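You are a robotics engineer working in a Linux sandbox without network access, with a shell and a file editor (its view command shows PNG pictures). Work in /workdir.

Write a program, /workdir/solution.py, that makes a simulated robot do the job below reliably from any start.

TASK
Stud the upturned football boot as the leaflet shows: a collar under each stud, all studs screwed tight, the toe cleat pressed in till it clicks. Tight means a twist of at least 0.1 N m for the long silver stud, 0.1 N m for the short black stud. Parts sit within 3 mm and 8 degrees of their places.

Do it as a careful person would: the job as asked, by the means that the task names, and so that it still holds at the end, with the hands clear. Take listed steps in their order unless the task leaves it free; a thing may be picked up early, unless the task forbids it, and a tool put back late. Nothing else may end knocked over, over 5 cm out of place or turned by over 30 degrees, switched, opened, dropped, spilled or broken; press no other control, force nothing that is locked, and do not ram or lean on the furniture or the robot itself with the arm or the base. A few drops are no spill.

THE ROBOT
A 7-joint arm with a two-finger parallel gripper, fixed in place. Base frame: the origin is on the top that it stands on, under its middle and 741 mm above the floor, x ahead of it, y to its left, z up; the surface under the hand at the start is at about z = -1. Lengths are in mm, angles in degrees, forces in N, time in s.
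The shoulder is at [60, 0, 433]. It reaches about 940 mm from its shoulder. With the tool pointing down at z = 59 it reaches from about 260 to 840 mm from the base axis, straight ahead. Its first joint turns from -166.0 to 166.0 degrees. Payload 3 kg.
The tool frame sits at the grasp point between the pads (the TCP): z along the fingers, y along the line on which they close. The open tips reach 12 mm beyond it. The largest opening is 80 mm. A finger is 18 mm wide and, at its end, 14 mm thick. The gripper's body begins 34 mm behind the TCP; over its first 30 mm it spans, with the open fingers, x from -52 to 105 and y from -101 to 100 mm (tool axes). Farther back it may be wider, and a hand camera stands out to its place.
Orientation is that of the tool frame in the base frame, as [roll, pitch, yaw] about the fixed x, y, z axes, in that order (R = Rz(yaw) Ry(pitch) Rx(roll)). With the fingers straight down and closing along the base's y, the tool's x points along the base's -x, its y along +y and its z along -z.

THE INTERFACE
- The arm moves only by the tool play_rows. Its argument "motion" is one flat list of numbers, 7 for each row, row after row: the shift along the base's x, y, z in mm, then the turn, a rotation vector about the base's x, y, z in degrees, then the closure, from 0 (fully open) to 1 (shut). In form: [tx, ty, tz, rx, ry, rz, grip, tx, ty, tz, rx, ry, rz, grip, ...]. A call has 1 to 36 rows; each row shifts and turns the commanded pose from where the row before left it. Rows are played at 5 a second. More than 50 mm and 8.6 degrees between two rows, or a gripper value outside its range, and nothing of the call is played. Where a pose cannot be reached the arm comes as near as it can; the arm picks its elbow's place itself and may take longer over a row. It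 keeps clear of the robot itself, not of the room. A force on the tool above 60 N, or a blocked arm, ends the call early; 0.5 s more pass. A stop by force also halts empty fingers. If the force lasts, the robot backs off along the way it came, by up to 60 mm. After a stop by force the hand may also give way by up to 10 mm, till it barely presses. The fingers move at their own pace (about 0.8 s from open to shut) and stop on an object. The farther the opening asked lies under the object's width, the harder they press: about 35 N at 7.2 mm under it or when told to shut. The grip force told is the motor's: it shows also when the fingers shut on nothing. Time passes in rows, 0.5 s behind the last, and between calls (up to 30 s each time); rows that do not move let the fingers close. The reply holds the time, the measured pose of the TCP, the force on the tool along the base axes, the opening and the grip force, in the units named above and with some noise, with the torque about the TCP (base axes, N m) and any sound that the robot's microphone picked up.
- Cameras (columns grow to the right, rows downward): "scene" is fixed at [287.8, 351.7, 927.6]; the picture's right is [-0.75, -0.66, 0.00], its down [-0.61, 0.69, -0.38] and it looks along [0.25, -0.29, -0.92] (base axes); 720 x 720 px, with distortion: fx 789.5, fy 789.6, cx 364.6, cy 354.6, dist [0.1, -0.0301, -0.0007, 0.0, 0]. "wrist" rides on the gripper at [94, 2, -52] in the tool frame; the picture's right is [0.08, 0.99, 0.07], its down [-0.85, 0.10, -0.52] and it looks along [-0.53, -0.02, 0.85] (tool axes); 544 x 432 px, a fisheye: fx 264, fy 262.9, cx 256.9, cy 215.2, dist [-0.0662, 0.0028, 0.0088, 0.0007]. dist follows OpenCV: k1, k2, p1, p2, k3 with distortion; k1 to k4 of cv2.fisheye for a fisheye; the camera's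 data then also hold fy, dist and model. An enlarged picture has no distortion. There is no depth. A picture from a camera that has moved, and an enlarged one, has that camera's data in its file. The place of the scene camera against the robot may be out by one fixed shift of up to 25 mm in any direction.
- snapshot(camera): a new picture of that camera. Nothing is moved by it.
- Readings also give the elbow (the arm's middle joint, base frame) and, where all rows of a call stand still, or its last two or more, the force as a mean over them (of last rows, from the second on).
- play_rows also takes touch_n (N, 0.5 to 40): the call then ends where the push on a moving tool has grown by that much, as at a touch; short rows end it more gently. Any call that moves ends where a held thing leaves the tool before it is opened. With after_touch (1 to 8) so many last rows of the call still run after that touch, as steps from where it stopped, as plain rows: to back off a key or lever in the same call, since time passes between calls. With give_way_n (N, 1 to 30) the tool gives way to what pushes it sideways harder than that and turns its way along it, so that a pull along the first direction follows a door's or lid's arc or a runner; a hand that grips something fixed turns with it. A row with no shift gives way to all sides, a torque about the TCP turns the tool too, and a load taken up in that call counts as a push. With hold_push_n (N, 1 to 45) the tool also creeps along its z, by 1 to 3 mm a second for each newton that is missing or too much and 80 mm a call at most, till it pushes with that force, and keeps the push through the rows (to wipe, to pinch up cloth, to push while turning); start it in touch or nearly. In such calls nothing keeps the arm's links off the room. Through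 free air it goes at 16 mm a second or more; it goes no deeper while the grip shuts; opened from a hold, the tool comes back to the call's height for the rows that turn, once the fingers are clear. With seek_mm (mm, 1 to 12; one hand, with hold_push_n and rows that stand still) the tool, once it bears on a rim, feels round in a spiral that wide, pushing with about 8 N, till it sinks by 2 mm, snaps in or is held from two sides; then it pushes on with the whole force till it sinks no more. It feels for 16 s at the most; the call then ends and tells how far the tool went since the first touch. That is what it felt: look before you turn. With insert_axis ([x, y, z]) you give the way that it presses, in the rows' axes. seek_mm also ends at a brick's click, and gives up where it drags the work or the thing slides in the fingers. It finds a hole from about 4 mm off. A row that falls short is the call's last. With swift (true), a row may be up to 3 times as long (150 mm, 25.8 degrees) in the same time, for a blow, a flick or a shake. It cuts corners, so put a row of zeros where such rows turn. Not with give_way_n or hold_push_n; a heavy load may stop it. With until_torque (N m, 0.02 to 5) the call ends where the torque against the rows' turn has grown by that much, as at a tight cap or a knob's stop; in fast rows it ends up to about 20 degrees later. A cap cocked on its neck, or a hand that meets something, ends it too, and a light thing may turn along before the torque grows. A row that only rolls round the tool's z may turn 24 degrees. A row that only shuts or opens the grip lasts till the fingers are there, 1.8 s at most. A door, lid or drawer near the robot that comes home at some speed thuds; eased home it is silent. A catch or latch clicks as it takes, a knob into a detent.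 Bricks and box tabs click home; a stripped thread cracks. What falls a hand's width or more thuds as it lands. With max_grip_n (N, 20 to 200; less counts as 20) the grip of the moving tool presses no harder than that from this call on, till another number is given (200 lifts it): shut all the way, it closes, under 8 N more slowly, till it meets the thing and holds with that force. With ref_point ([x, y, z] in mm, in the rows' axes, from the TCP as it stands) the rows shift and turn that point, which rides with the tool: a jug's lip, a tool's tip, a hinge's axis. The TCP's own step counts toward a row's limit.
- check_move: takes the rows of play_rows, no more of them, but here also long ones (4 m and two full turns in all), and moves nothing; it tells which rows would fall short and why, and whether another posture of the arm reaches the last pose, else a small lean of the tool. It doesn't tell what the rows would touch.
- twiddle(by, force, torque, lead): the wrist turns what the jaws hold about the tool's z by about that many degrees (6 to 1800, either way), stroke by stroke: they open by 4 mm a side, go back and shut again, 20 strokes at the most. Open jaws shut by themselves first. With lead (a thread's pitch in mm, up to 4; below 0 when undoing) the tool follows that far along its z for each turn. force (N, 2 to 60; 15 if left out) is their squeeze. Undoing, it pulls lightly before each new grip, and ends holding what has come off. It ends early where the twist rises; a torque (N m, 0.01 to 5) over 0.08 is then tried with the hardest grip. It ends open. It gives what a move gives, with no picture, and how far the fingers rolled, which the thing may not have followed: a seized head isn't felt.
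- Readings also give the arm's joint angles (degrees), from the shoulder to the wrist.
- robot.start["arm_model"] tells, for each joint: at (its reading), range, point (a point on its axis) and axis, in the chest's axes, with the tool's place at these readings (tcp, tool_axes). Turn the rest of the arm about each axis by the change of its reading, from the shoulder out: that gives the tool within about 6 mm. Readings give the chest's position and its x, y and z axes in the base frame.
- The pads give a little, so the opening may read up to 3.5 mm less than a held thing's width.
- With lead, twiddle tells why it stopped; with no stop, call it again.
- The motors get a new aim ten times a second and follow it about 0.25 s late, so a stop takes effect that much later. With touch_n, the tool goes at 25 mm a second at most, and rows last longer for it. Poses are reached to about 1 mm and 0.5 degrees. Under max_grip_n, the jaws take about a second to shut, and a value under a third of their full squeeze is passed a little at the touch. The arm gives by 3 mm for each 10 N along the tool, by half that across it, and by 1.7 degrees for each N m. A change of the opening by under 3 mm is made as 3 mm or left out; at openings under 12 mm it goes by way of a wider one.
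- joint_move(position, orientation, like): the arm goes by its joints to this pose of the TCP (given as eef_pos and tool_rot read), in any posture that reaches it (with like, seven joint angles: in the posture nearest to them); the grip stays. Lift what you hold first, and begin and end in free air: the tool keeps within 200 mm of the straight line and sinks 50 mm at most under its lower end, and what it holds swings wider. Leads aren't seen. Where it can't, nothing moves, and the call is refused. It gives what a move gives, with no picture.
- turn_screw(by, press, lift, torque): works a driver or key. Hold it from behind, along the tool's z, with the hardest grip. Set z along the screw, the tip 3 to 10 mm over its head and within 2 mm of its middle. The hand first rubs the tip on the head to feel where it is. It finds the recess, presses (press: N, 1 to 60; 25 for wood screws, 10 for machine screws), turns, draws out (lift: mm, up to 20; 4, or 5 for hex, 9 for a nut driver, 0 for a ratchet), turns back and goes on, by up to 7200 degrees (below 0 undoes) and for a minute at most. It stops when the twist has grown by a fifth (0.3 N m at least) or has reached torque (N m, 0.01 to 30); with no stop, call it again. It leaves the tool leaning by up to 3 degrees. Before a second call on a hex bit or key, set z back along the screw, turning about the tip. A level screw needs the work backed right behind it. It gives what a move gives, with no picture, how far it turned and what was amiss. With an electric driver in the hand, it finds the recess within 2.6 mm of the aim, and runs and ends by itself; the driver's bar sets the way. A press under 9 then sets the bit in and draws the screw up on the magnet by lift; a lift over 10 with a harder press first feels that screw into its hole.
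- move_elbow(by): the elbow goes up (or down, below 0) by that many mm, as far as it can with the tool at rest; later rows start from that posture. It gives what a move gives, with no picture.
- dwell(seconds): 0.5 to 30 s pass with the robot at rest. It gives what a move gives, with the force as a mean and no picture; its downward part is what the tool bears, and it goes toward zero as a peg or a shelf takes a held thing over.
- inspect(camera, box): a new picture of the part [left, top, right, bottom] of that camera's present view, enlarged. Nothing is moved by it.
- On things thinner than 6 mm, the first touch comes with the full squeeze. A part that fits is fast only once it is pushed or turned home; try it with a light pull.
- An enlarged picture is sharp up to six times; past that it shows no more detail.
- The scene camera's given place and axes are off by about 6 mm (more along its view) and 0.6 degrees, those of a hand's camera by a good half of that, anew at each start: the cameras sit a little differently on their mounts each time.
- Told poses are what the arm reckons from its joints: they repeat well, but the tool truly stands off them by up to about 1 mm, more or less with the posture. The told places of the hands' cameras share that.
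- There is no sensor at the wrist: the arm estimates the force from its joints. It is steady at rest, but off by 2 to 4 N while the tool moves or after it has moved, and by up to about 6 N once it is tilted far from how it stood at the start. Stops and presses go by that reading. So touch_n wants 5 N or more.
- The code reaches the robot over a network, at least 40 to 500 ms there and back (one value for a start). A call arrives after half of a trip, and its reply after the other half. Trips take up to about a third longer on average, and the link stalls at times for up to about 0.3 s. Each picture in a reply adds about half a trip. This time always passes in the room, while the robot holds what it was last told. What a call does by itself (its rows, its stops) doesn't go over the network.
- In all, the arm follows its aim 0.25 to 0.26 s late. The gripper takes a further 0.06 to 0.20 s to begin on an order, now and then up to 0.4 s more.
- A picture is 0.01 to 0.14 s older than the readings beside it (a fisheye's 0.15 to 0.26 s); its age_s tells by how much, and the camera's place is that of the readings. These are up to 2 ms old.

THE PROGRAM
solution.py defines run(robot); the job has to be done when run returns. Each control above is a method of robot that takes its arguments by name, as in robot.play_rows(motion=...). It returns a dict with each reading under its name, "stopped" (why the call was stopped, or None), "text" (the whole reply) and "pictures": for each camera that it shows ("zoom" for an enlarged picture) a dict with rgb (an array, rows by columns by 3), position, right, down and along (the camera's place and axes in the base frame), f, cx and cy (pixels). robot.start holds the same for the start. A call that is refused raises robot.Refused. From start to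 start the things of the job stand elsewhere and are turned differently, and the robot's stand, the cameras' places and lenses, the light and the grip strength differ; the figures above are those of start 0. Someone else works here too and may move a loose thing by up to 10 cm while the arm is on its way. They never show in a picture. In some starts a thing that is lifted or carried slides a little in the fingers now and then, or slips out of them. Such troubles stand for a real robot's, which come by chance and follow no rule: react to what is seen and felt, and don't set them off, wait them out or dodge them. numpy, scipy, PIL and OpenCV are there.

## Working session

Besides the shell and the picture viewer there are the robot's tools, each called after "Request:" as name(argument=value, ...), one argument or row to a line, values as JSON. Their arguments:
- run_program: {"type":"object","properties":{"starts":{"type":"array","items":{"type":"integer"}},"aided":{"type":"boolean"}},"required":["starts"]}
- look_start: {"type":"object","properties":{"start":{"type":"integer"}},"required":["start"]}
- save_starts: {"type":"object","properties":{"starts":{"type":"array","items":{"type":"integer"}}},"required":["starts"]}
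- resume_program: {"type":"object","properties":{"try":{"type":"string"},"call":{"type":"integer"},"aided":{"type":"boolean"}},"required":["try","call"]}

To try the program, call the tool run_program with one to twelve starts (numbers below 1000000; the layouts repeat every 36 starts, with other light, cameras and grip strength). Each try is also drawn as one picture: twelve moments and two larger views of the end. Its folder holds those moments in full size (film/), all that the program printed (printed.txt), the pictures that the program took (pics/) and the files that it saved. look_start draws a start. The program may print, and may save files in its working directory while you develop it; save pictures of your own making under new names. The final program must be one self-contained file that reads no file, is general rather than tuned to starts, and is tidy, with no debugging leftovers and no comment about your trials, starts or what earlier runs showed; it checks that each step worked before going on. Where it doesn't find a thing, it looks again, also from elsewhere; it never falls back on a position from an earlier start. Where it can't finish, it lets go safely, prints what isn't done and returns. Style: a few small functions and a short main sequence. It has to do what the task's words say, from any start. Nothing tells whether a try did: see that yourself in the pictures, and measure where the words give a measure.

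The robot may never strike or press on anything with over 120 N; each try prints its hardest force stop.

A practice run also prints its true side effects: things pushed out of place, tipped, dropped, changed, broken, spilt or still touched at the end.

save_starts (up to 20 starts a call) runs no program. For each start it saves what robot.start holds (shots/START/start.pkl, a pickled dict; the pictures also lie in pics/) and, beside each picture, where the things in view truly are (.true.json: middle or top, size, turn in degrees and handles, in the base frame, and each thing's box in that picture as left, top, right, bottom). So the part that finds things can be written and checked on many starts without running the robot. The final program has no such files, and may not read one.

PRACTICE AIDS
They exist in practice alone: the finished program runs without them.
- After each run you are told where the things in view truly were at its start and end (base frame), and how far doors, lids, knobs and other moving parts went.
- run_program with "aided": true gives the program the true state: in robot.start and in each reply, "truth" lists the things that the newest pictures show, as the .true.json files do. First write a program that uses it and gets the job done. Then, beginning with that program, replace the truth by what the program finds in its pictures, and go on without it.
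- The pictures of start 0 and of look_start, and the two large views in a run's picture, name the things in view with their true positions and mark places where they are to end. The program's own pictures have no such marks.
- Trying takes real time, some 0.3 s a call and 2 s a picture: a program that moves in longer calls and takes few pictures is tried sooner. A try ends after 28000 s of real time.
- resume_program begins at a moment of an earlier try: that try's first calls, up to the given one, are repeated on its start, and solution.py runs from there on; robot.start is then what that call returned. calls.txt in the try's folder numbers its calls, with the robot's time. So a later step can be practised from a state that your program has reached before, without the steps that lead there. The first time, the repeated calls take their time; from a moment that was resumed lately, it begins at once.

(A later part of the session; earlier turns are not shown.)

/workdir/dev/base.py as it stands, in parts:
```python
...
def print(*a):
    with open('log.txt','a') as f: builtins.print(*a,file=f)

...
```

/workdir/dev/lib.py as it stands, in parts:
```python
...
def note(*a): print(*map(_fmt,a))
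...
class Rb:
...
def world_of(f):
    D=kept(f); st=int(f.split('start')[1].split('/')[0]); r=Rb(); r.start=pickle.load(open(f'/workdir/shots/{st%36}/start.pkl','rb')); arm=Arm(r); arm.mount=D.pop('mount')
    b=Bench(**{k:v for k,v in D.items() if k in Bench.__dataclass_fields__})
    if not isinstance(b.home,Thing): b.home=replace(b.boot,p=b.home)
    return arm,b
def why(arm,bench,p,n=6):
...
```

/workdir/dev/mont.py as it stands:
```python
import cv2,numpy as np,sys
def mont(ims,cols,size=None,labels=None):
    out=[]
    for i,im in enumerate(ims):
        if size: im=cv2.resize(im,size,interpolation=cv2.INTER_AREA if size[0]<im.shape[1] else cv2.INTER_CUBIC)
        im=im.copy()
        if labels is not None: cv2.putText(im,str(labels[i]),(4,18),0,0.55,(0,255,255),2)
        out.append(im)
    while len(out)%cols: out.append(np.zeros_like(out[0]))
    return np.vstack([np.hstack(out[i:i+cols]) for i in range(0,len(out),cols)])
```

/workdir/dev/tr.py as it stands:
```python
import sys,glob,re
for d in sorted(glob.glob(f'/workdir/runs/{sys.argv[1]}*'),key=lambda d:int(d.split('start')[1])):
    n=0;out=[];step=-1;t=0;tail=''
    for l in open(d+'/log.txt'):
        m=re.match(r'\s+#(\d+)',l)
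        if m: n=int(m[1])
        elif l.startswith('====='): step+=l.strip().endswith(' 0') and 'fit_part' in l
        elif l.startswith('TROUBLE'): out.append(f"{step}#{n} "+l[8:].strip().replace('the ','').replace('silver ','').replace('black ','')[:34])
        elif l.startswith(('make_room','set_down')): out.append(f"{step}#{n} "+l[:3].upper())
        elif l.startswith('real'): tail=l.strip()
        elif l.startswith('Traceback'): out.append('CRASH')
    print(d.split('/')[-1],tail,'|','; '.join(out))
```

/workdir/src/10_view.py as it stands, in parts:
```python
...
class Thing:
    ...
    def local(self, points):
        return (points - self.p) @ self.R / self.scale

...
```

Request:
run_program(
  starts=[43,32,23,37,38,39,41,42,44,45,47,48],
)

```text
start 43: the program ran to its end; ended at 142 s after 40 calls; force stops 0; side effects: none; picture: runs/032_start43/film.png
truly, at the start (base frame, mm): blue stud collar middle [288.0, 522.0, 12.0], turned -147.0 degrees; blue stud collar middle [407.0, 246.0, 12.0], turned -119.0 degrees; orange stud collar middle [370.0, 391.0, 12.0], turned -8.0 degrees; orange stud collar middle [405.0, 556.0, 12.0], turned 118.0 degrees; orange stud collar middle [237.0, 638.0, -1.0], turned 44.0 degrees; orange stud collar middle [436.0, 446.0, 0.0], turned -112.0 degrees; long silver stud middle [314.0, -20.0, 16.0], turned -82.0 degrees; long silver stud middle [270.0, 63.0, 31.0], turned 119.0 degrees; short black stud middle [311.0, 47.0, 31.0], turned -132.0 degrees; short black stud middle [343.0, 60.0, 31.0], turned -88.0 degrees; short black stud middle [263.0, -12.0, 16.0], turned 135.0 degrees; short black stud middle [335.0, 15.0, 31.0], turned -123.0 degrees; white toe cleat middle [181.0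, 500.0, 24.0], turned 90.0 degrees; studding leaflet middle [546.0, 279.0, 127.0], turned -89.0 degrees; football boot stand middle [274.0, 282.0, 71.0], turned -89.0 degrees; studding board middle [276.0, 275.0, 9.0], turned -89.0 degrees
truly, at the end (base frame, mm): blue stud collar middle [288.0, 522.0, 12.0], turned -147.0 degrees; blue stud collar middle [407.0, 246.0, 12.0], turned -119.0 degrees; orange stud collar middle [370.0, 391.0, 12.0], turned -8.0 degrees; orange stud collar middle [405.0, 556.0, 12.0], turned 118.0 degrees; orange stud collar middle [237.0, 638.0, -1.0], turned 44.0 degrees; orange stud collar middle [436.0, 446.0, 0.0], turned -112.0 degrees; long silver stud middle [314.0, -20.0, 16.0], turned -82.0 degrees; long silver stud middle [270.0, 63.0, 31.0], turned 119.0 degrees; short black stud middle [311.0, 47.0, 31.0], turned -132.0 degrees; short black stud middle [343.0, 60.0, 31.0], turned -88.0 degrees; short black stud middle [263.0, -12.0, 16.0], turned 135.0 degrees; short black stud middle [335.0, 15.0, 31.0], turned -123.0 degrees; white toe cleat middle [181.0, 500.0, 24.0], turned 90.0 degrees; football boot stand middle [274.0, 282.0, 71.0], turned -89.0 degrees; studding leaflet middle [546.0, 279.0, 127.0], turned -89.0 degrees; studding board middle [276.0, 275.0, 9.0], turned -89.0 degrees
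Not fitted: 2 x blue collar, 2 x silver stud, 4 x orange collar, 4 x black stud, 1 x cleat (the boot is nowhere to be seen).

start 32: the program ran to its end; ended at 1821 s after 553 calls; force stops 0; side effects: none; picture: runs/032_start32/film.png
truly, at the start (base frame, mm): blue stud collar middle [319.0, 700.0, 16.0], turned 178.0 degrees; blue stud collar middle [476.0, 705.0, 16.0], turned -173.0 degrees; orange stud collar middle [461.0, 629.0, 16.0], turned 9.0 degrees; orange stud collar middle [379.0, 682.0, 16.0], turned -122.0 degrees; orange stud collar middle [477.0, 576.0, 16.0], turned 137.0 degrees; orange stud collar middle [429.0, 347.0, 16.0], turned 150.0 degrees; long silver stud middle [264.0, 195.0, 32.0], turned -158.0 degrees; long silver stud middle [367.0, 234.0, 32.0], turned -64.0 degrees; short black stud middle [318.0, 239.0, 30.0], turned 66.0 degrees; short black stud middle [269.0, 244.0, 30.0], turned -135.0 degrees; short black stud middle [313.0, 191.0, 30.0], turned 143.0 degrees; short black stud middle [362.0, 185.0, 30.0], turned -109.0 degrees; white toe cleat middle [268.0, 669.0, 28.0], turned 85.0 degrees; orange buffing cloth middle [420.0, -2.0, 14.0], its own corners [[371.0, 23.0, 0.0], [304.0, -24.0, 11.0], [524.0, 20.0, 0.0], [488.0, 93.0, 0.0]], 30% lying open; studding leaflet middle [610.0, 357.0, 132.0], turned -96.0 degrees
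truly, at the end (base frame, mm): blue stud collar middle [347.0, 537.0, 136.0], turned -178.0 degrees; blue stud collar middle [304.0, 540.0, 136.0], turned 164.0 degrees; orange stud collar middle [344.0, 360.0, 136.0], turned 11.0 degrees; orange stud collar middle [290.0, 416.0, 136.0], turned -118.0 degrees; orange stud collar middle [285.0, 363.0, 136.0], turned 139.0 degrees; orange stud collar middle [351.0, 413.0, 136.0], turned 142.0 degrees; long silver stud middle [347.0, 538.0, 145.0], turned -169.0 degrees; long silver stud middle [305.0, 540.0, 145.0], turned -86.0 degrees; short black stud middle [291.0, 416.0, 143.0], turned 56.0 degrees; short black stud middle [345.0, 360.0, 143.0], turned -124.0 degrees; short black stud middle [351.0, 413.0, 143.0], turned 127.0 degrees; short black stud middle [285.0, 363.0, 143.0], turned -119.0 degrees; white toe cleat middle [310.0, 323.0, 133.0], turned 87.0 degrees; football boot stand middle [321.0, 443.0, 75.0], turned -93.0 degrees; studding board middle [328.0, 438.0, 13.0], turned -92.0 degrees; studding leaflet middle [610.0, 357.0, 132.0], turned -96.0 degrees

start 23: the program ran to its end; ended at 2464 s after 688 calls; force stops 0; side effects: none; picture: runs/032_start23/film.png
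truly, at the start (base frame, mm): blue stud collar middle [710.0, 377.0, 9.0], turned 14.0 degrees; blue stud collar middle [482.0, 115.0, 9.0], turned -162.0 degrees; orange stud collar middle [705.0, 308.0, -2.0], turned -146.0 degrees; orange stud collar middle [726.0, 423.0, -2.0], turned 68.0 degrees; orange stud collar middle [697.0, 517.0, -2.0], turned 23.0 degrees; orange stud collar middle [565.0, 217.0, 9.0], turned -104.0 degrees; long silver stud middle [364.0, 123.0, 23.0], turned -93.0 degrees; long silver stud middle [331.0, 150.0, 23.0], turned 142.0 degrees; short black stud middle [398.0, 95.0, 21.0], turned 84.0 degrees; short black stud middle [337.0, 89.0, 21.0], turned 23.0 degrees; short black stud middle [303.0, 117.0, 21.0], turned -23.0 degrees; short black stud middle [370.0, 61.0, 21.0], turned 19.0 degrees; white toe cleat middle [540.0, 463.0, 20.0], turned 51.0 degrees; football boot stand middle [476.0, 258.0, 62.0], turned -129.0 degrees; studding board middle [476.0, 258.0, 7.0], turned -129.0 degrees; studding leaflet middle [625.0, 31.0, 127.0], turned -128.0 degrees
truly, at the end (base frame, mm): blue stud collar middle [503.0, 335.0, 116.0], turned 24.0 degrees; blue stud collar middle [535.0, 315.0, 116.0], turned -161.0 degrees; orange stud collar middle [454.0, 180.0, 116.0], turned -148.0 degrees; orange stud collar middle [482.0, 218.0, 116.0], turned 63.0 degrees; orange stud collar middle [410.0, 209.0, 116.0], turned -25.0 degrees; orange stud collar middle [438.0, 247.0, 116.0], turned -90.0 degrees; long silver stud middle [503.0, 335.0, 123.0], turned -48.0 degrees; long silver stud middle [534.0, 315.0, 123.0], turned 164.0 degrees; short black stud middle [454.0, 180.0, 122.0], turned 133.0 degrees; short black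 stud middle [409.0, 209.0, 122.0], turned 42.0 degrees; short black stud middle [437.0, 247.0, 122.0], turned 24.0 degrees; short black stud middle [482.0, 218.0, 122.0], turned 45.0 degrees; white toe cleat middle [411.0, 167.0, 113.0], turned 57.0 degrees; football boot stand middle [472.0, 254.0, 62.0], turned -123.0 degrees; studding board middle [476.0, 258.0, 7.0], turned -129.0 degrees; studding leaflet middle [625.0, 31.0, 127.0], turned -128.0 degrees

start 37: the program ran to its end; ended at 2026 s after 632 calls; force stops 0; side effects: none; picture: runs/032_start37/film.png
truly, at the start (base frame, mm): blue stud collar middle [292.0, 339.0, 15.0], turned -162.0 degrees; blue stud collar middle [317.0, 222.0, 15.0], turned 19.0 degrees; orange stud collar middle [359.0, 323.0, 15.0], turned 56.0 degrees; orange stud collar middle [288.0, 288.0, 15.0], turned -8.0 degrees; orange stud collar middle [208.0, 221.0, 2.0], turned -148.0 degrees; orange stud collar middle [436.0, 351.0, 15.0], turned -150.0 degrees; long silver stud middle [792.0, 292.0, 30.0], turned 121.0 degrees; long silver stud middle [787.0, 341.0, 30.0], turned 4.0 degrees; short black stud middle [744.0, 287.0, 28.0], turned 118.0 degrees; short black stud middle [749.0, 239.0, 28.0], turned 179.0 degrees; short black stud middle [738.0, 335.0, 28.0], turned -139.0 degrees; short black stud middle [798.0, 244.0, 28.0], turned -95.0 degrees; white toe cleat middle [337.0, 153.0, 26.0], turned -174.0 degrees; football boot stand middle [546.0, 266.0, 73.0], turned 6.0 degrees; studding board middle [549.0, 266.0, 11.0], turned 6.0 degrees
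truly, at the end (base frame, mm): blue stud collar middle [451.0, 249.0, 133.0], turned 162.0 degrees; blue stud collar middle [456.0, 207.0, 133.0], turned 5.0 degrees; orange stud collar middle [578.0, 213.0, 133.0], turned 57.0 degrees; orange stud collar middle [572.0, 272.0, 133.0], turned -7.0 degrees; orange stud collar middle [625.0, 275.0, 133.0], turned 167.0 degrees; orange stud collar middle [632.0, 216.0, 133.0], turned -151.0 degrees; long silver stud middle [451.0, 249.0, 142.0], turned 74.0 degrees; long silver stud middle [456.0, 207.0, 142.0], turned -21.0 degrees; short black stud middle [632.0, 216.0, 140.0], turned 101.0 degrees; short black stud middle [625.0, 275.0, 140.0], turned 156.0 degrees; short black stud middle [572.0, 272.0, 140.0], turned -163.0 degrees; short black stud middle [579.0, 213.0, 140.0], turned -126.0 degrees; white toe cleat middle [667.0, 246.0, 130.0], turned -174.0 degrees; football boot stand middle [548.0, 238.0, 73.0], turned 6.0 degrees; studding board middle [549.0, 266.0, 11.0], turned 6.0 degrees; studding leaflet middle [539.0, 529.0, 130.0], turned 7.0 degrees

start 38: the program ran to its end; ended at 2137 s after 596 calls; force stops 0; side effects: none; picture: runs/032_start38/film.png
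truly, at the start (base frame, mm): blue stud collar middle [773.0, 175.0, 11.0], turned -95.0 degrees; blue stud collar middle [752.0, 247.0, 11.0], turned -114.0 degrees; orange stud collar middle [695.0, 114.0, 11.0], turned 53.0 degrees; orange stud collar middle [623.0, 265.0, 11.0], turned 124.0 degrees; orange stud collar middle [766.0, 343.0, -1.0], turned -37.0 degrees; orange stud collar middle [714.0, 179.0, 11.0], turned -156.0 degrees; long silver stud middle [349.0, 5.0, 26.0], turned 152.0 degrees; long silver stud middle [382.0, -96.0, 26.0], turned -34.0 degrees; short black stud middle [382.0, -29.0, 24.0], turned -159.0 degrees; short black stud middle [416.0, -63.0, 24.0], turned -43.0 degrees; short black stud middle [348.0, -62.0, 24.0], turned -108.0 degrees; short black stud middle [315.0, -28.0, 24.0], turned -25.0 degrees; white toe cleat middle [613.0, 318.0, 23.0], turned 47.0 degrees; football boot stand middle [519.0, 104.0, 68.0], turned -136.0 degrees; studding board middle [519.0, 104.0, 8.0], turned -136.0 degrees
truly, at the end (base frame, mm): blue stud collar middle [572.0, 181.0, 127.0], turned -96.0 degrees; blue stud collar middle [601.0, 152.0, 127.0], turned -114.0 degrees; orange stud collar middle [482.0, 103.0, 127.0], turned 51.0 degrees; orange stud collar middle [522.0, 63.0, 127.0], turned 118.0 degrees; orange stud collar middle [443.0, 70.0, 127.0], turned -72.0 degrees; orange stud collar middle [483.0, 28.0, 127.0], turned -161.0 degrees; long silver stud middle [601.0, 153.0, 135.0], turned -176.0 degrees; long silver stud middle [572.0, 182.0, 135.0], turned 21.0 degrees; short black stud middle [443.0, 70.0, 133.0], turned -115.0 degrees; short black stud middle [483.0, 28.0, 133.0], turned -10.0 degrees; short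 black stud middle [522.0, 63.0, 133.0], turned -67.0 degrees; short black stud middle [481.0, 104.0, 133.0], turned 21.0 degrees; white toe cleat middle [434.0, 25.0, 124.0], turned 44.0 degrees; football boot stand middle [520.0, 103.0, 68.0], turned -136.0 degrees; studding board middle [519.0, 104.0, 8.0], turned -136.0 degrees; studding leaflet middle [693.0, -115.0, 128.0], turned -137.0 degrees

start 39: the program ran to its end; ended at 2268 s after 492 calls; force stops 0; side effects: none; picture: runs/032_start39/film.png
truly, at the start (base frame, mm): blue stud collar middle [443.0, 340.0, 7.0], turned -114.0 degrees; blue stud collar middle [296.0, 252.0, 7.0], turned -51.0 degrees; orange stud collar middle [324.0, 366.0, 7.0], turned 130.0 degrees; orange stud collar middle [263.0, 342.0, -5.0], turned 106.0 degrees; orange stud collar middle [595.0, 352.0, 7.0], turned 8.0 degrees; orange stud collar middle [313.0, 406.0, -5.0], turned 58.0 degrees; long silver stud middle [774.0, 241.0, 21.0], turned -131.0 degrees; long silver stud middle [730.0, 288.0, 21.0], turned 90.0 degrees; short black stud middle [729.0, 243.0, 19.0], turned 115.0 degrees; short black stud middle [727.0, 198.0, 19.0], turned -6.0 degrees; short black stud middle [772.0, 196.0, 19.0], turned 131.0 degrees; short black stud middle [775.0, 286.0, 19.0], turned -2.0 degrees; white toe cleat middle [340.0, 174.0, 18.0], turned 176.0 degrees; blue work t-shirt middle [70.0, 389.0, 35.0], its own corners (two of the hem, then the upper outer ends) [[75.0, 295.0, -5.0], [52.0, 400.0, -7.0], [196.0, 304.0, 3.0], [8.0, 322.0, -8.0]], the middle of its top edge [106.0, 498.0, -4.0], 12% lying open; studding leaflet middle [510.0, 521.0, 124.0], turned 2.0 degrees
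truly, at the end (base frame, mm): blue stud collar middle [460.0, 199.0, 116.0], turned -29.0 degrees; blue stud collar middle [461.0, 238.0, 116.0], turned -49.0 degrees; orange stud collar middle [574.0, 246.0, 117.0], turned 122.0 degrees; orange stud collar middle [476.0, 410.0, -5.0], turned -66.0 degrees; orange stud collar middle [623.0, 242.0, 117.0], turned 7.0 degrees; orange stud collar middle [574.0, 190.0, 117.0], turned 146.0 degrees; long silver stud middle [460.0, 199.0, 125.0], turned 104.0 degrees; long silver stud middle [460.0, 238.0, 125.0], turned -42.0 degrees; short black stud middle [729.0, 242.0, 19.0], turned 115.0 degrees; short black stud middle [727.0, 197.0, 19.0], turned -6.0 degrees; short black stud middle [772.0, 196.0, 19.0], turned 131.0 degrees; short black stud middle [775.0, 286.0, 19.0], turned -2.0 degrees; white toe cleat middle [339.0, 173.0, 18.0], turned 176.0 degrees; football boot stand middle [548.0, 217.0, 61.0], turned 0.0 degrees; studding board middle [548.0, 249.0, 4.0], turned -2.0 degrees; studding leaflet middle [510.0, 521.0, 124.0], turned 2.0 degrees
Not fitted: 1 x orange collar, 4 x black stud, 1 x cleat (there is no room to take the orange collar).

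start 41: the program ran to its end; ended at 1912 s after 604 calls; force stops 0; side effects: none; picture: runs/032_start41/film.png
truly, at the start (base frame, mm): blue stud collar middle [254.0, 249.0, 7.0], turned 38.0 degrees; blue stud collar middle [277.0, 197.0, 7.0], turned 155.0 degrees; orange stud collar middle [234.0, 286.0, 7.0], turned 63.0 degrees; orange stud collar middle [372.0, 291.0, 7.0], turned 84.0 degrees; orange stud collar middle [230.0, 197.0, 7.0], turned -157.0 degrees; orange stud collar middle [416.0, 340.0, -5.0], turned 103.0 degrees; long silver stud middle [726.0, 219.0, 22.0], turned -105.0 degrees; long silver stud middle [719.0, 125.0, 22.0], turned -169.0 degrees; short black stud middle [675.0, 175.0, 20.0], turned -140.0 degrees; short black stud middle [672.0, 128.0, 20.0], turned -90.0 degrees; short black stud middle [678.0, 222.0, 20.0], turned 151.0 degrees; short black stud middle [723.0, 172.0, 20.0], turned 106.0 degrees; white toe cleat middle [263.0, 116.0, 19.0], turned 180.0 degrees; football boot stand middle [485.0, 188.0, 64.0], turned -4.0 degrees; studding leaflet middle [508.0, 465.0, 124.0], turned -4.0 degrees; studding board middle [485.0, 188.0, 4.0], turned -4.0 degrees
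truly, at the end (base frame, mm): blue stud collar middle [400.0, 163.0, 123.0], turned 89.0 degrees; blue stud collar middle [399.0, 204.0, 123.0], turned 161.0 degrees; orange stud collar middle [518.0, 219.0, 123.0], turned 77.0 degrees; orange stud collar middle [520.0, 161.0, 123.0], turned 113.0 degrees; orange stud collar middle [570.0, 217.0, 123.0], turned 132.0 degrees; orange stud collar middle [572.0, 160.0, 123.0], turned 109.0 degrees; long silver stud middle [401.0, 163.0, 132.0], turned -109.0 degrees; long silver stud middle [399.0, 204.0, 132.0], turned -171.0 degrees; short black stud middle [518.0, 218.0, 129.0], turned -134.0 degrees; short black stud middle [520.0, 161.0, 129.0], turned -91.0 degrees; short black stud middle [572.0, 160.0, 129.0], turned 146.0 degrees; short black stud middle [570.0, 218.0, 129.0], turned 107.0 degrees; white toe cleat middle [608.0, 187.0, 120.0], turned -177.0 degrees; football boot stand middle [492.0, 187.0, 64.0], turned 2.0 degrees; studding board middle [485.0, 188.0, 4.0], turned -4.0 degrees; studding leaflet middle [508.0, 465.0, 124.0], turned -4.0 degrees

start 42: the program ran to its end; ended at 1942 s after 542 calls; force stops 0; side effects: none; picture: runs/032_start42/film.png
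truly, at the start (base frame, mm): blue stud collar middle [276.0, 389.0, 14.0], turned 6.0 degrees; blue stud collar middle [241.0, 238.0, 14.0], turned -3.0 degrees; orange stud collar middle [495.0, 402.0, 14.0], turned -160.0 degrees; orange stud collar middle [254.0, 323.0, 14.0], turned -69.0 degrees; orange stud collar middle [420.0, 396.0, 14.0], turned 129.0 degrees; orange stud collar middle [318.0, 278.0, 14.0], turned -168.0 degrees; long silver stud middle [759.0, 259.0, 30.0], turned -17.0 degrees; long silver stud middle [752.0, 357.0, 30.0], turned -139.0 degrees; short black stud middle [707.0, 304.0, 27.0], turned -38.0 degrees; short black stud middle [704.0, 353.0, 27.0], turned -85.0 degrees; short black stud middle [755.0, 308.0, 27.0], turned 174.0 degrees; short black stud middle [710.0, 256.0, 27.0], turned -104.0 degrees; white toe cleat middle [295.0, 185.0, 26.0], turned -176.0 degrees; studding leaflet middle [462.0, 558.0, 130.0], turned 1.0 degrees; blue work t-shirt middle [21.0, 377.0, 41.0], its own corners (two of the hem, then the upper outer ends) [[36.0, 284.0, 1.0], [1.0, 386.0, -1.0], [155.0, 306.0, 9.0], [-34.0, 304.0, -2.0]], the middle of its top edge [45.0, 489.0, 2.0], 12% lying open; football boot stand middle [509.0, 290.0, 73.0], turned 4.0 degrees
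truly, at the end (base frame, mm): blue stud collar middle [438.0, 238.0, 133.0], turned 4.0 degrees; blue stud collar middle [434.0, 281.0, 133.0], turned -5.0 degrees; orange stud collar middle [613.0, 237.0, 133.0], turned -152.0 degrees; orange stud collar middle [560.0, 238.0, 133.0], turned -68.0 degrees; orange stud collar middle [557.0, 297.0, 133.0], turned 164.0 degrees; orange stud collar middle [609.0, 297.0, 133.0], turned -159.0 degrees; long silver stud middle [437.0, 238.0, 142.0], turned -10.0 degrees; long silver stud middle [434.0, 280.0, 142.0], turned -121.0 degrees; short black stud middle [610.0, 297.0, 140.0], turned -42.0 degrees; short black stud middle [560.0, 237.0, 140.0], turned -87.0 degrees; short black stud middle [613.0, 237.0, 140.0], turned 171.0 degrees; short black stud middle [557.0, 296.0, 140.0], turned -101.0 degrees; white toe cleat middle [650.0, 266.0, 130.0], turned -176.0 degrees; football boot stand middle [531.0, 264.0, 73.0], turned 3.0 degrees; studding board middle [512.0, 290.0, 11.0], turned 4.0 degrees; studding leaflet middle [462.0, 558.0, 130.0], turned 1.0 degrees

start 44: the program ran to its end; ended at 2005 s after 535 calls; force stops 0; side effects: none; picture: runs/032_start44/film.png
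truly, at the start (base frame, mm): blue stud collar middle [728.0, 121.0, 14.0], turned 25.0 degrees; blue stud collar middle [757.0, 145.0, 14.0], turned -81.0 degrees; orange stud collar middle [697.0, 143.0, 14.0], turned 35.0 degrees; orange stud collar middle [693.0, 195.0, 14.0], turned 69.0 degrees; orange stud collar middle [722.0, 280.0, 2.0], turned -31.0 degrees; orange stud collar middle [613.0, 233.0, 14.0], turned 61.0 degrees; long silver stud middle [359.0, -131.0, 28.0], turned -155.0 degrees; long silver stud middle [328.0, -99.0, 28.0], turned -168.0 degrees; short black stud middle [361.0, -67.0, 26.0], turned 92.0 degrees; short black stud middle [392.0, -100.0, 26.0], turned -148.0 degrees; short black stud middle [297.0, -66.0, 26.0], turned -179.0 degrees; short black stud middle [330.0, -35.0, 26.0], turned 163.0 degrees; white toe cleat middle [580.0, 259.0, 24.0], turned 44.0 degrees; football boot stand middle [490.0, 58.0, 67.0], turned -136.0 degrees
truly, at the end (base frame, mm): blue stud collar middle [566.0, 104.0, 123.0], turned 17.0 degrees; blue stud collar middle [539.0, 132.0, 123.0], turned -97.0 degrees; orange stud collar middle [452.0, -12.0, 123.0], turned 26.0 degrees; orange stud collar middle [452.0, 60.0, 123.0], turned 67.0 degrees; orange stud collar middle [415.0, 28.0, 123.0], turned -31.0 degrees; orange stud collar middle [489.0, 20.0, 123.0], turned 67.0 degrees; long silver stud middle [566.0, 104.0, 131.0], turned -156.0 degrees; long silver stud middle [539.0, 132.0, 131.0], turned -157.0 degrees; short black stud middle [452.0, 60.0, 129.0], turned 102.0 degrees; short black stud middle [489.0, 20.0, 129.0], turned -139.0 degrees; short black stud middle [452.0, -11.0, 129.0], turned 175.0 degrees; short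 black stud middle [414.0, 28.0, 129.0], turned 12.0 degrees; white toe cleat middle [406.0, -13.0, 120.0], turned 44.0 degrees; football boot stand middle [488.0, 58.0, 67.0], turned -137.0 degrees; studding board middle [491.0, 57.0, 11.0], turned -136.0 degrees; studding leaflet middle [623.0, -193.0, 131.0], turned -134.0 degrees

start 45: the program ran to its end; ended at 1683 s after 572 calls; force stops 0; side effects: none; picture: runs/032_start45/film.png
truly, at the start (base frame, mm): blue stud collar middle [285.0, 357.0, 8.0], turned -160.0 degrees; blue stud collar middle [417.0, 420.0, -4.0], turned -87.0 degrees; orange stud collar middle [320.0, 384.0, 8.0], turned 124.0 degrees; orange stud collar middle [308.0, 292.0, 8.0], turned -69.0 degrees; orange stud collar middle [122.0, 244.0, -4.0], turned 44.0 degrees; orange stud collar middle [590.0, 359.0, 8.0], turned 135.0 degrees; long silver stud middle [740.0, 262.0, 21.0], turned -48.0 degrees; long silver stud middle [696.0, 220.0, 21.0], turned -1.0 degrees; short black stud middle [697.0, 263.0, 19.0], turned -1.0 degrees; short black stud middle [698.0, 307.0, 19.0], turned 48.0 degrees; short black stud middle [739.0, 219.0, 19.0], turned -69.0 degrees; short black stud middle [741.0, 306.0, 19.0], turned 15.0 degrees; white toe cleat middle [324.0, 191.0, 18.0], turned -1.0 degrees; blue work t-shirt middle [43.0, 399.0, 36.0], its own corners (two of the hem, then the upper outer ends) [[49.0, 305.0, -4.0], [24.0, 410.0, -6.0], [170.0, 316.0, 5.0], [-18.0, 331.0, -6.0]], the middle of its top edge [77.0, 508.0, -3.0], 12% lying open
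truly, at the end (base frame, mm): blue stud collar middle [441.0, 288.0, 113.0], turned -152.0 degrees; blue stud collar middle [441.0, 251.0, 113.0], turned -86.0 degrees; orange stud collar middle [549.0, 242.0, 113.0], turned 125.0 degrees; orange stud collar middle [551.0, 294.0, 113.0], turned -69.0 degrees; orange stud collar middle [596.0, 238.0, 113.0], turned 43.0 degrees; orange stud collar middle [598.0, 291.0, 113.0], turned 127.0 degrees; long silver stud middle [440.0, 251.0, 121.0], turned -100.0 degrees; long silver stud middle [441.0, 288.0, 121.0], turned -65.0 degrees; short black stud middle [597.0, 291.0, 119.0], turned -58.0 degrees; short black stud middle [549.0, 242.0, 119.0], turned -21.0 degrees; short black stud middle [550.0, 294.0, 119.0], turned -127.0 degrees; short black stud middle [596.0, 238.0, 119.0], turned -39.0 degrees; white toe cleat middle [631.0, 261.0, 110.0], turned -1.0 degrees; football boot stand middle [525.0, 268.0, 59.0], turned -1.0 degrees; studding board middle [523.0, 267.0, 5.0], turned -1.0 degrees; studding leaflet middle [513.0, 545.0, 125.0], turned -2.0 degrees

start 47: the program ran to its end; ended at 1932 s after 570 calls; force stops 0; side effects: none; picture: runs/032_start47/film.png
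truly, at the start (base frame, mm): blue stud collar middle [620.0, 430.0, 8.0], turned -37.0 degrees; blue stud collar middle [617.0, 361.0, 8.0], turned 90.0 degrees; orange stud collar middle [547.0, 402.0, 8.0], turned -21.0 degrees; orange stud collar middle [673.0, 432.0, -3.0], turned -44.0 degrees; orange stud collar middle [691.0, 525.0, -3.0], turned 156.0 degrees; orange stud collar middle [657.0, 264.0, -3.0], turned -47.0 degrees; long silver stud middle [376.0, 78.0, 22.0], turned 92.0 degrees; long silver stud middle [343.0, 105.0, 22.0], turned 72.0 degrees; short black stud middle [310.0, 133.0, 20.0], turned 7.0 degrees; short black stud middle [316.0, 72.0, 20.0], turned 81.0 degrees; short black stud middle [282.0, 100.0, 20.0], turned 103.0 degrees; short black stud middle [349.0, 44.0, 20.0], turned -54.0 degrees; white toe cleat middle [522.0, 441.0, 19.0], turned 50.0 degrees; football boot stand middle [456.0, 239.0, 60.0], turned -130.0 degrees; studding board middle [456.0, 239.0, 5.0], turned -130.0 degrees
truly, at the end (base frame, mm): blue stud collar middle [511.0, 300.0, 113.0], turned -19.0 degrees; blue stud collar middle [540.0, 277.0, 113.0], turned 99.0 degrees; orange stud collar middle [480.0, 185.0, 113.0], turned -20.0 degrees; orange stud collar middle [439.0, 218.0, 113.0], turned -49.0 degrees; orange stud collar middle [448.0, 150.0, 113.0], turned 97.0 degrees; orange stud collar middle [407.0, 182.0, 113.0], turned -64.0 degrees; long silver stud middle [541.0, 276.0, 121.0], turned -73.0 degrees; long silver stud middle [511.0, 299.0, 121.0], turned -142.0 degrees; short black stud middle [407.0, 182.0, 119.0], turned -162.0 degrees; short black stud middle [480.0, 185.0, 119.0], turned -59.0 degrees; short black stud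 middle [449.0, 150.0, 119.0], turned -70.0 degrees; short black stud middle [438.0, 218.0, 119.0], turned 137.0 degrees; white toe cleat middle [405.0, 141.0, 111.0], turned 52.0 degrees; football boot stand middle [474.0, 221.0, 60.0], turned -128.0 degrees; studding board middle [456.0, 238.0, 5.0], turned -130.0 degrees; studding leaflet middle [632.0, 16.0, 126.0], turned -130.0 degrees

start 48: the program ran to its end; ended at 2157 s after 642 calls; force stops 0; side effects: none; picture: runs/032_start48/film.png
truly, at the start (base frame, mm): blue stud collar middle [644.0, -220.0, 12.0], turned 2.0 degrees; blue stud collar middle [763.0, -110.0, 12.0], turned 151.0 degrees; orange stud collar middle [719.0, -90.0, 12.0], turned -158.0 degrees; orange stud collar middle [572.0, -229.0, 12.0], turned -10.0 degrees; orange stud collar middle [795.0, -69.0, 0.0], turned 67.0 degrees; orange stud collar middle [732.0, -213.0, 12.0], turned 11.0 degrees; long silver stud middle [269.0, -168.0, 26.0], turned -61.0 degrees; long silver stud middle [310.0, -76.0, 26.0], turned -171.0 degrees; short black stud middle [312.0, -121.0, 24.0], turned 159.0 degrees; short black stud middle [314.0, -166.0, 24.0], turned -145.0 degrees; short black stud middle [265.0, -78.0, 24.0], turned 66.0 degrees; short black stud middle [267.0, -123.0, 24.0], turned 18.0 degrees; white toe cleat middle [697.0, -20.0, 23.0], turned 4.0 degrees; football boot stand middle [494.0, -113.0, 66.0], turned -178.0 degrees
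truly, at the end (base frame, mm): blue stud collar middle [584.0, -112.0, 122.0], turned 14.0 degrees; blue stud collar middle [579.0, -73.0, 122.0], turned 149.0 degrees; orange stud collar middle [472.0, -134.0, 122.0], turned -165.0 degrees; orange stud collar middle [416.0, -83.0, 122.0], turned -6.0 degrees; orange stud collar middle [464.0, -80.0, 122.0], turned 67.0 degrees; orange stud collar middle [422.0, -138.0, 122.0], turned 14.0 degrees; long silver stud middle [584.0, -112.0, 130.0], turned 51.0 degrees; long silver stud middle [579.0, -73.0, 130.0], turned -9.0 degrees; short black stud middle [415.0, -83.0, 128.0], turned -111.0 degrees; short black stud middle [422.0, -138.0, 128.0], turned -69.0 degrees; short black stud middle [465.0, -80.0, 128.0], turned -117.0 degrees; short black stud middle [471.0, -134.0, 128.0], turned 97.0 degrees; white toe cleat middle [383.0, -112.0, 119.0], turned 7.0 degrees; football boot stand middle [493.0, -103.0, 66.0], turned -173.0 degrees; studding board middle [494.0, -113.0, 9.0], turned -178.0 degrees; studding leaflet middle [512.0, -383.0, 129.0], turned -175.0 degrees
```

```bash
cd /workdir; python3 dev/tr.py 032; grep spot runs/032_*/log.txt | cut -c1-200; grep -nE "=====|TROUBLE|set_down|seen|plan|make_room|survey" runs/032_start39/log.txt | cut -c1-200 | awk '/orange collar \[76, -29/{f=1} f' | head -30
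```

```text
032_start23 real 3923.41 cpu 324.36 | 6#297 MAK; 7#364 MAK; 7#378 MAK; 7#392 MAK
032_start32 real 3022.98 cpu 184.02 | 1#78 MAK; 1#125 blue collar does not go in
032_start37 real 3452.03 cpu 241.61 | 2#162 stud does not go in; 7#345 MAK
032_start38 real 3635.21 cpu 392.00 | 
032_start39 real 3727.21 cpu 1334.85 | 1#79 MAK; 6#275 SET; 6#303 SET; 7#344 hand is stopped on its way; 7#360 MAK; 7#360 there is no room to take orange co; 7#376 there is no room to take orange co; 7#392 there is no room to take orange co; 7#408 there is no room to take orange co; 7#424 there is no room to take orange co; 7#440 there is no room to take orange co; 7#456 there is no room to take orange co; 7#474 there is no room to take orange co; 7#490 there is no room to take orange co
032_start41 real 3115.54 cpu 210.76 | 7#262 MAK; 12#474 MAK; 12#491 MAK; 12#508 MAK; 12#525 MAK
032_start42 real 3285.67 cpu 254.59 | 7#272 MAK; 12#487 MAK
032_start43 real 572.52 cpu 113.38 | -1#20 set_up
032_start44 real 3478.77 cpu 178.35 | 
032_start45 real 3134.47 cpu 245.68 | 7#323 MAK
032_start47 real 3149.17 cpu 170.92 | 8#330 stud and its place are not seen wh; 11#475 MAK
032_start48 real 3754.00 cpu 288.77 | 3#153 MAK; 10#451 stud is not held properly; 12#580 MAK
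runs/032_start23/log.txt:spot <boot [468.16 271.88 112.84] yaw -129.7 tilt 0.0 s 0.9100 sc 0.87> <boot [466.11 258.35 116.56] yaw -130.0 tilt 0.0 s 0.9400 sc 0.91>
runs/032_start32/log.txt:spot <boot [313.56 469.17 127.72] yaw -96.4 tilt 0.0 s 1.0300 sc 0.79> <boot [334.63 443.36 131.44] yaw -96.0 tilt 0.0 s 1.0600 sc 0.90>
runs/032_start37/log.txt:spot <boot [560.35 271.57 127.72] yaw 5.6 tilt 0.0 s 1.0300 sc 0.89> <boot [537.24 261.24 129.58] yaw 5.1 tilt 0.0 s 1.0450 sc 0.86>
runs/032_start38/log.txt:spot <boot [515.42 113.31 125.86] yaw -135.6 tilt 0.0 s 1.0150 sc 0.89> <boot [518.1  101.1  125.86] yaw -135.9 tilt 0.0 s 1.0150 sc 0.93>
runs/032_start39/log.txt:spot <boot [581.12 235.58 114.7 ] yaw -2.2 tilt 0.0 s 0.9250 sc 0.79> <boot [543.36 243.78 120.28] yaw -2.7 tilt 0.0 s 0.9700 sc 0.89>
runs/032_start41/log.txt:spot <boot [489.8  174.4  125.86] yaw -3.5 tilt 0.0 s 1.0150 sc 0.88> <boot [479.41 186.28 125.86] yaw -4.3 tilt 0.0 s 1.0150 sc 0.90>
runs/032_start42/log.txt:spot <boot [518.76 288.84 129.58] yaw 4.1 tilt 0.0 s 1.0450 sc 0.88> <boot [506.   286.24 131.44] yaw 4.1 tilt 0.0 s 1.0600 sc 0.90>
runs/032_start43/log.txt:spot <boot [265.79 298.9  131.44] yaw -89.3 tilt 0.0 s 1.0600 sc 0.88> <boot [831.08 607.43 116.56] yaw -143.5 tilt 0.0 s 0.9400 sc 0.42>
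runs/032_start43/log.txt:spot <boot [265.75 299.03 131.44] yaw -89.3 tilt 0.0 s 1.0600 sc 0.87> <boot [334.39 908.26 118.42] yaw 78.0 tilt 0.0 s 0.9550 sc 0.33>
runs/032_start43/log.txt:spot <boot [265.75 299.04 131.44] yaw -89.2 tilt 0.0 s 1.0600 sc 0.87> <boot [863.77 566.05 114.7 ] yaw -146.4 tilt 0.0 s 0.9250 sc 0.40>
runs/032_start43/log.txt:spot <boot [265.75 299.04 131.44] yaw -89.3 tilt 0.0 s 1.0600 sc 0.87> <boot [288.97 921.68 124.  ] yaw 82.6 tilt 0.0 s 1.0000 sc 0.41>
runs/032_start43/log.txt:spot <boot [265.75 298.99 131.44] yaw -89.3 tilt 0.0 s 1.0600 sc 0.88> <boot [896.82 520.43 116.56] yaw -149.8 tilt 0.0 s 0.9400 sc 0.39>
runs/032_start43/log.txt:spot <boot [265.74 299.06 131.44] yaw -89.2 tilt 0.0 s 1.0600 sc 0.87> <boot [385.46 896.02 118.42] yaw 75.4 tilt 0.0 s 0.9550 sc 0.37>
runs/032_start43/log.txt:spot <boot [265.8  299.   131.44] yaw -89.3 tilt 0.0 s 1.0600 sc 0.88> <boot [337.22 905.58 124.  ] yaw 78.9 tilt 0.0 s 1.0000 sc 0.39>
runs/032_start43/log.txt:spot <boot [265.74 299.01 131.44] yaw -89.2 tilt 0.0 s 1.0600 sc 0.87> <boot [858.68 562.35 118.42] yaw -147.2 tilt 0.0 s 0.9550 sc 0.39>
runs/032_start43/log.txt:spot <boot [265.74 299.01 131.44] yaw -89.3 tilt 0.0 s 1.0600 sc 0.87> <boot [285.71 919.25 122.14] yaw 83.5 tilt 0.0 s 0.9850 sc 0.39>
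runs/032_start43/log.txt:spot <boot [265.77 299.09 131.44] yaw -89.3 tilt 0.0 s 1.0600 sc 0.87> <boot [477.67 848.53 120.28] yaw 71.3 tilt 0.0 s 0.9700 sc 0.35>
runs/032_start44/log.txt:spot <boot [488.82  71.82 118.42] yaw -136.5 tilt 0.0 s 0.9550 sc 0.88> <boot [490.44  56.3  118.42] yaw -136.5 tilt 0.0 s 0.9550 sc 0.78>
runs/032_start45/log.txt:spot <boot [549.36 261.44 114.7 ] yaw -1.6 tilt 0.0 s 0.9250 sc 0.77> <boot [518.82 264.11 112.84] yaw -1.3 tilt 0.0 s 0.9100 sc 0.88>
runs/032_start47/log.txt:spot <boot [452.05 254.96 114.7 ] yaw -130.3 tilt 0.0 s 0.9250 sc 0.94> <boot [454.29 238.44 112.84] yaw -130.5 tilt 0.0 s 0.9100 sc 0.90>
runs/032_start48/log.txt:spot <boot [ 469.03 -106.65  118.42] yaw -177.9 tilt 0.0 s 0.9550 sc 0.88> <boot [ 494.28 -112.76  120.28] yaw -178.3 tilt 0.0 s 0.9700 sc 0.90>
417:===== fit_part orange collar [76, -29.30, 0] 0
418:plan <orange collar [262.63 341.98  -8.11] yaw -2.5 tilt 0.0 s 0.9767 sc 0.94> heading -180.00 pitch 0.00 slant 0.00 room 7.17
422:seen <orange collar [262.98 341.98  -8.11] yaw 3.1 tilt 0.0 s 0.9767 sc 0.92> [-294.58  121.54 -120.  ]
430:TROUBLE the hand is stopped on its way
431:===== fit_part orange collar [76, -29.30, 0] 1
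449:survey cleat 0.46 t51 [807. 128.  11.]; black stud 0.83 t0 [728. 242.  21.]; black stud 0.83 t0 [775. 286.  21.]; black stud 0.87 t0 [772. 196.  21.]; black stud 0.90 t0 [727. 197.  21.]; cleat 0.
450:make_room leeway
451:TROUBLE there is no room to take the orange collar
452:===== fit_part orange collar [76, -29.30, 0] 2
470:survey black stud 0.82 t0 [772. 196.  21.]; black stud 0.82 t0 [726. 197.  21.]; cleat 0.86 t0 [339. 174.  21.]; black stud 0.86 t0 [774. 286.  21.]; black stud 0.86 t0 [728. 242.  21.]; orange co
471:TROUBLE there is no room to take the orange collar
472:===== fit_part orange collar [76, -29.30, 0] 3
490:survey cleat 0.48 t54 [169. 307.   4.]; black stud 0.82 t0 [775. 286.  21.]; black stud 0.88 t0 [729. 242.  21.]; black stud 0.88 t0 [727. 197.  21.]; black stud 0.90 t0 [772. 196.  21.]; orange c
491:TROUBLE there is no room to take the orange collar
492:===== fit_part orange collar [76, -29.30, 0] 4
510:survey black stud 0.84 t0 [774. 286.  21.]; black stud 0.85 t0 [728. 242.  21.]; black stud 0.87 t0 [772. 196.  21.]; black stud 0.89 t0 [726. 197.  21.]; cleat 0.94 t0 [339. 173.  21.]; orange co
511:TROUBLE there is no room to take the orange collar
512:===== fit_part orange collar [76, -29.30, 0] 5
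530:survey cleat 0.51 t0 [721. 301.  21.]; black stud 0.82 t0 [775. 286.  21.]; black stud 0.83 t0 [728. 242.  21.]; black stud 0.86 t0 [772. 196.  21.]; black stud 0.89 t0 [727. 197.  21.]; cleat 0.9
531:TROUBLE there is no room to take the orange collar
532:===== fit_part orange collar [76, -29.30, 0] 6
550:survey cleat 0.46 t0 [722. 304.  21.]; cleat 0.47 t45 [337. 191.  23.]; black stud 0.81 t0 [772. 196.  21.]; black stud 0.82 t0 [727. 198.  21.]; black stud 0.85 t0 [728. 243.  21.]; cleat 0.85 t0
551:TROUBLE there is no room to take the orange collar
552:===== fit_part orange collar [76, -29.30, 0] 7
570:survey black stud 0.80 t0 [774. 286.  21.]; black stud 0.86 t0 [727. 197.  21.]; black stud 0.87 t0 [728. 242.  21.]; black stud 0.91 t0 [772. 195.  21.]; orange collar 0.95 t0 [475. 410.  -4.]; c
571:TROUBLE there is no room to take the orange collar
572:===== fit_part orange collar [76, -29.30, 0] 8
592:survey black stud 0.81 t0 [774. 286.  21.]; black stud 0.83 t0 [728. 242.  21.]; black stud 0.87 t0 [771. 196.  21.]; black stud 0.89 t0 [726. 197.  21.]; cleat 0.95 t0 [339. 174.  21.]; orange co
593:TROUBLE there is no room to take the orange collar
594:===== fit_part orange collar [76, -29.30, 0] 9
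```

View /workdir/runs/032_start39/film.png

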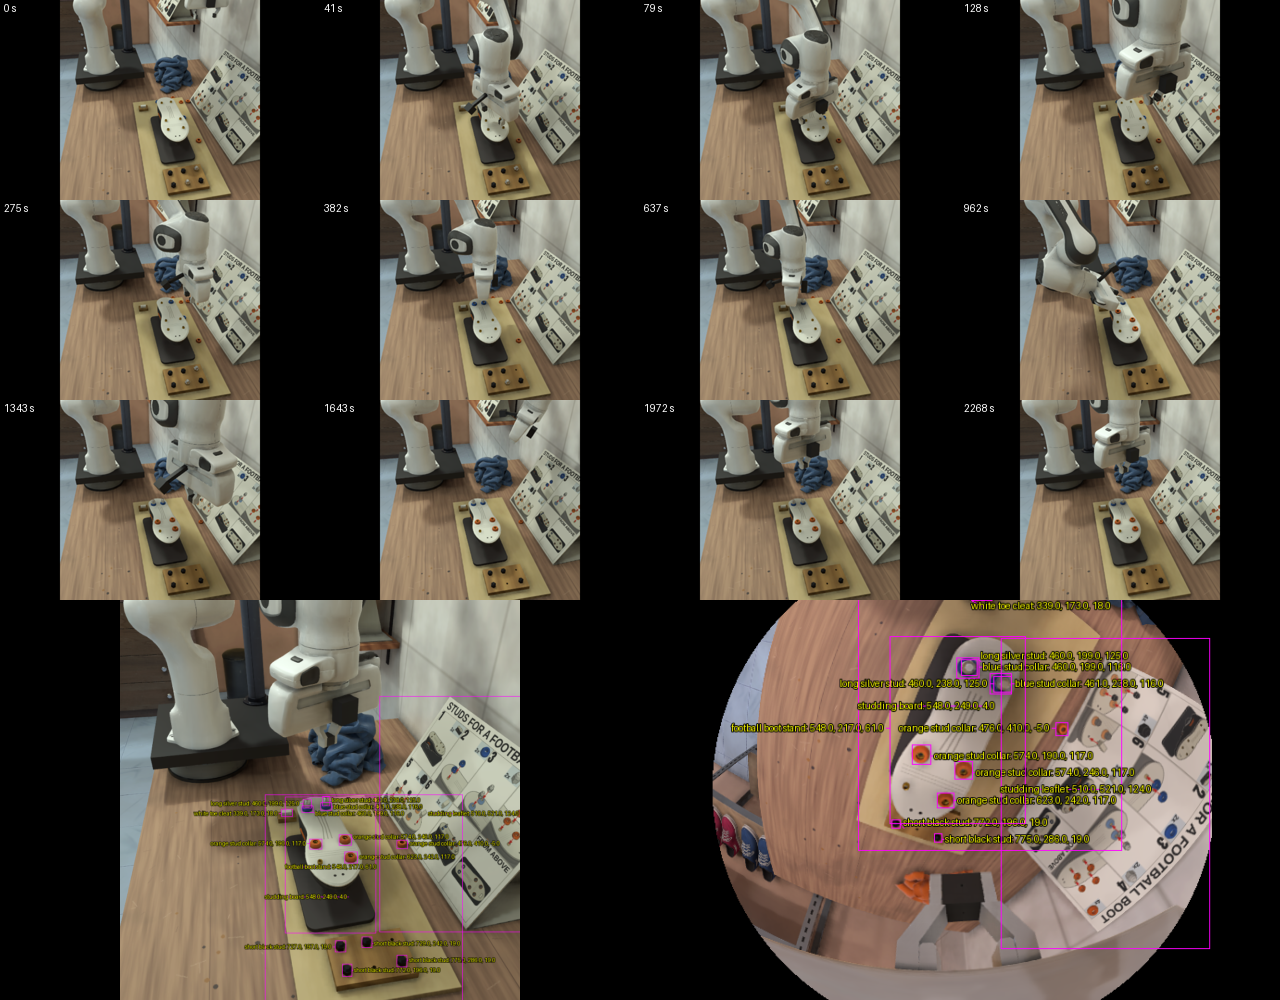

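```bash
cd /workdir && sed -n 417,436p runs/032_start39/log.txt | cut -c1-330; cd dev; cat > t7.py <<'E'
from lib import *
Rb.check_move=lambda s,**k:{'text':''}
f='/workdir/runs/032_start39/bench376.pkl'
arm,b=world_of(f)
p=[p for p in b.loose if 'collar' in p.kind][0]
note(p,b.leeway,b.board.local(p.middle),b.boot.local(p.middle),b.leaflet.local(p.middle),b.home.local(b.boot.p))
print(why(arm,b,p,12))
E
python3 t7.py
```

```text
===== fit_part orange collar [76, -29.30, 0] 0
plan <orange collar [262.63 341.98  -8.11] yaw -2.5 tilt 0.0 s 0.9767 sc 0.94> heading -180.00 pitch 0.00 slant 0.00 room 7.17
  #336 play20  t 1043.50 [261.6,342.2,195.3] [-179.9,0.2,179.2] F [-1.8,0.6,1.7] Tz -0.07 o 30.80 q [37,5,21,156,-7,19,65]
  #337 play9  t 1046.20 [261.8,341.5,34.8] [-179.9,0.1,178.7] F [-1.8,-0.4,1.4] Tz -0.03 o 30.80 q [57,38,-3,146,-27,-4,83]
  #338 inspect
seen <orange collar [262.98 341.98  -8.11] yaw 3.1 tilt 0.0 s 0.9767 sc 0.92> [-294.58  121.54 -120.  ]
  #339 play1  t 1048.30 [262.8,341.6,27.1] [-179.9,0.1,178.7] F [-1.2,-0.3,2.2] Tz 0.21 o 30.80 q [58,40,-4,145,-27,-5,83]
  #340 play6 {'touch_n': 6} t 1050.40 [263.2,341.8,8.2] [-179.9,0.1,178.7] F [-2.1,-0.3,1.5] Tz 0.02 o 30.80 q [59,44,-4,143,-26,-7,83]
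  #341 play4 {'touch_n': 6} t 1052.00 [262.8,342.4,5.4] [-179.9,0.1,178.7] F [-3.2,0.4,0.4] Tz 0.07 o 30.80 q [59,44,-5,142,-26,-7,83]
  #342 play2 {'max_grip_n': 20} t 1053.40 [262.8,342.4,5.4] [-179.9,0.1,178.7] F [-3.0,0.4,0.3] Tz 0.05 o 19.60 q [59,44,-5,142,-26,-7,83]
  #343 play5  t 1055.30 [262.3,342.0,34.8] [-179.9,0.1,178.7] F [-1.7,0.0,-0.5] Tz -0.20 o 19.60 q [57,38,-3,146,-26,-4,82]
placing -180.00 -0.10 0.00
  #344 play20  t 1060.50 [518.6,211.0,194.7] [179.7,-0.1,178.7] F [-1.8,0.9,1.2] Tz -0.14 o 0.00 q [12,18,12,136,-8,26,31] stopped in row 20: the held thing left the tool
TROUBLE the hand is stopped on its way
===== fit_part orange collar [76, -29.30, 0] 1
  #345 play9  t 1063.10 [548.4,217.0,243.1] [-179.8,0.0,-155.9] F [-2.5,2.0,0.2] Tz -0.12 o 0.00 q [8,15,16,131,-8,35,5] heard: thud
  #346 play3  t 1064.50 [548.4,216.9,243.1] [-179.8,0.1,-156.0] F [-2.3,2.0,0.2] Tz -0.09 o 0.00 q [8,15,16,131,-8,35,5]
  #347 snapshot
relocate <boot [546.23 216.68 113.  ] yaw -0.4 tilt 0.0 s 0.9767 sc 0.63> [-1.96 -0.69  0.  ]
  #348 inspect
<orange collar [475.25 409.9   -8.11] yaw -3.1 tilt 0.0 s 0.9767 sc 0.93> 6.00 [ -78.77  162.77 -120.  ] [ -73.79  197.06 -120.  ] [-36.93  -9.61   3.91] [ -0.34 -32.71  -0.  ]
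[(-90, -20, np.float64(-0.5), np.float64(7.5), np.float64(1.1), 8), (-82, -20, np.float64(-1.9), np.float64(6.8), np.float64(1.1), 8), (-90, -15, np.float64(-1.1), np.float64(1.4), np.float64(1.0), 8), (-82, -15, np.float64(-2.5), np.float64(0.8), np.float64(1.0), 8), (-98, -20, np.float64(-3.6), np.float64(6.2), np.float64(1.1), 8), (-98, -15, np.float64(-3.5), np.float64(0.1), np.float64(1.0), 8), (-75, -15, np.float64(-3.5), np.float64(-0.2), np.float64(1.0), 8), (-82, -25, np.float64(-1.7), np.float64(-0.4), np.float64(1.2), 1), (-90, -25, np.float64(-0.3), np.float64(-0.4), np.float64(1.2), 1), (-75, -25, np.float64(-4.7), np.float64(-0.4), np.float64(1.2), 1), (-75, -20, np.float64(-4.9), np.float64(5.7), np.float64(1.1), 8), (-105, -20, np.float64(-5.0), np.float64(1.7), np.float64(1.1), 8)]
```

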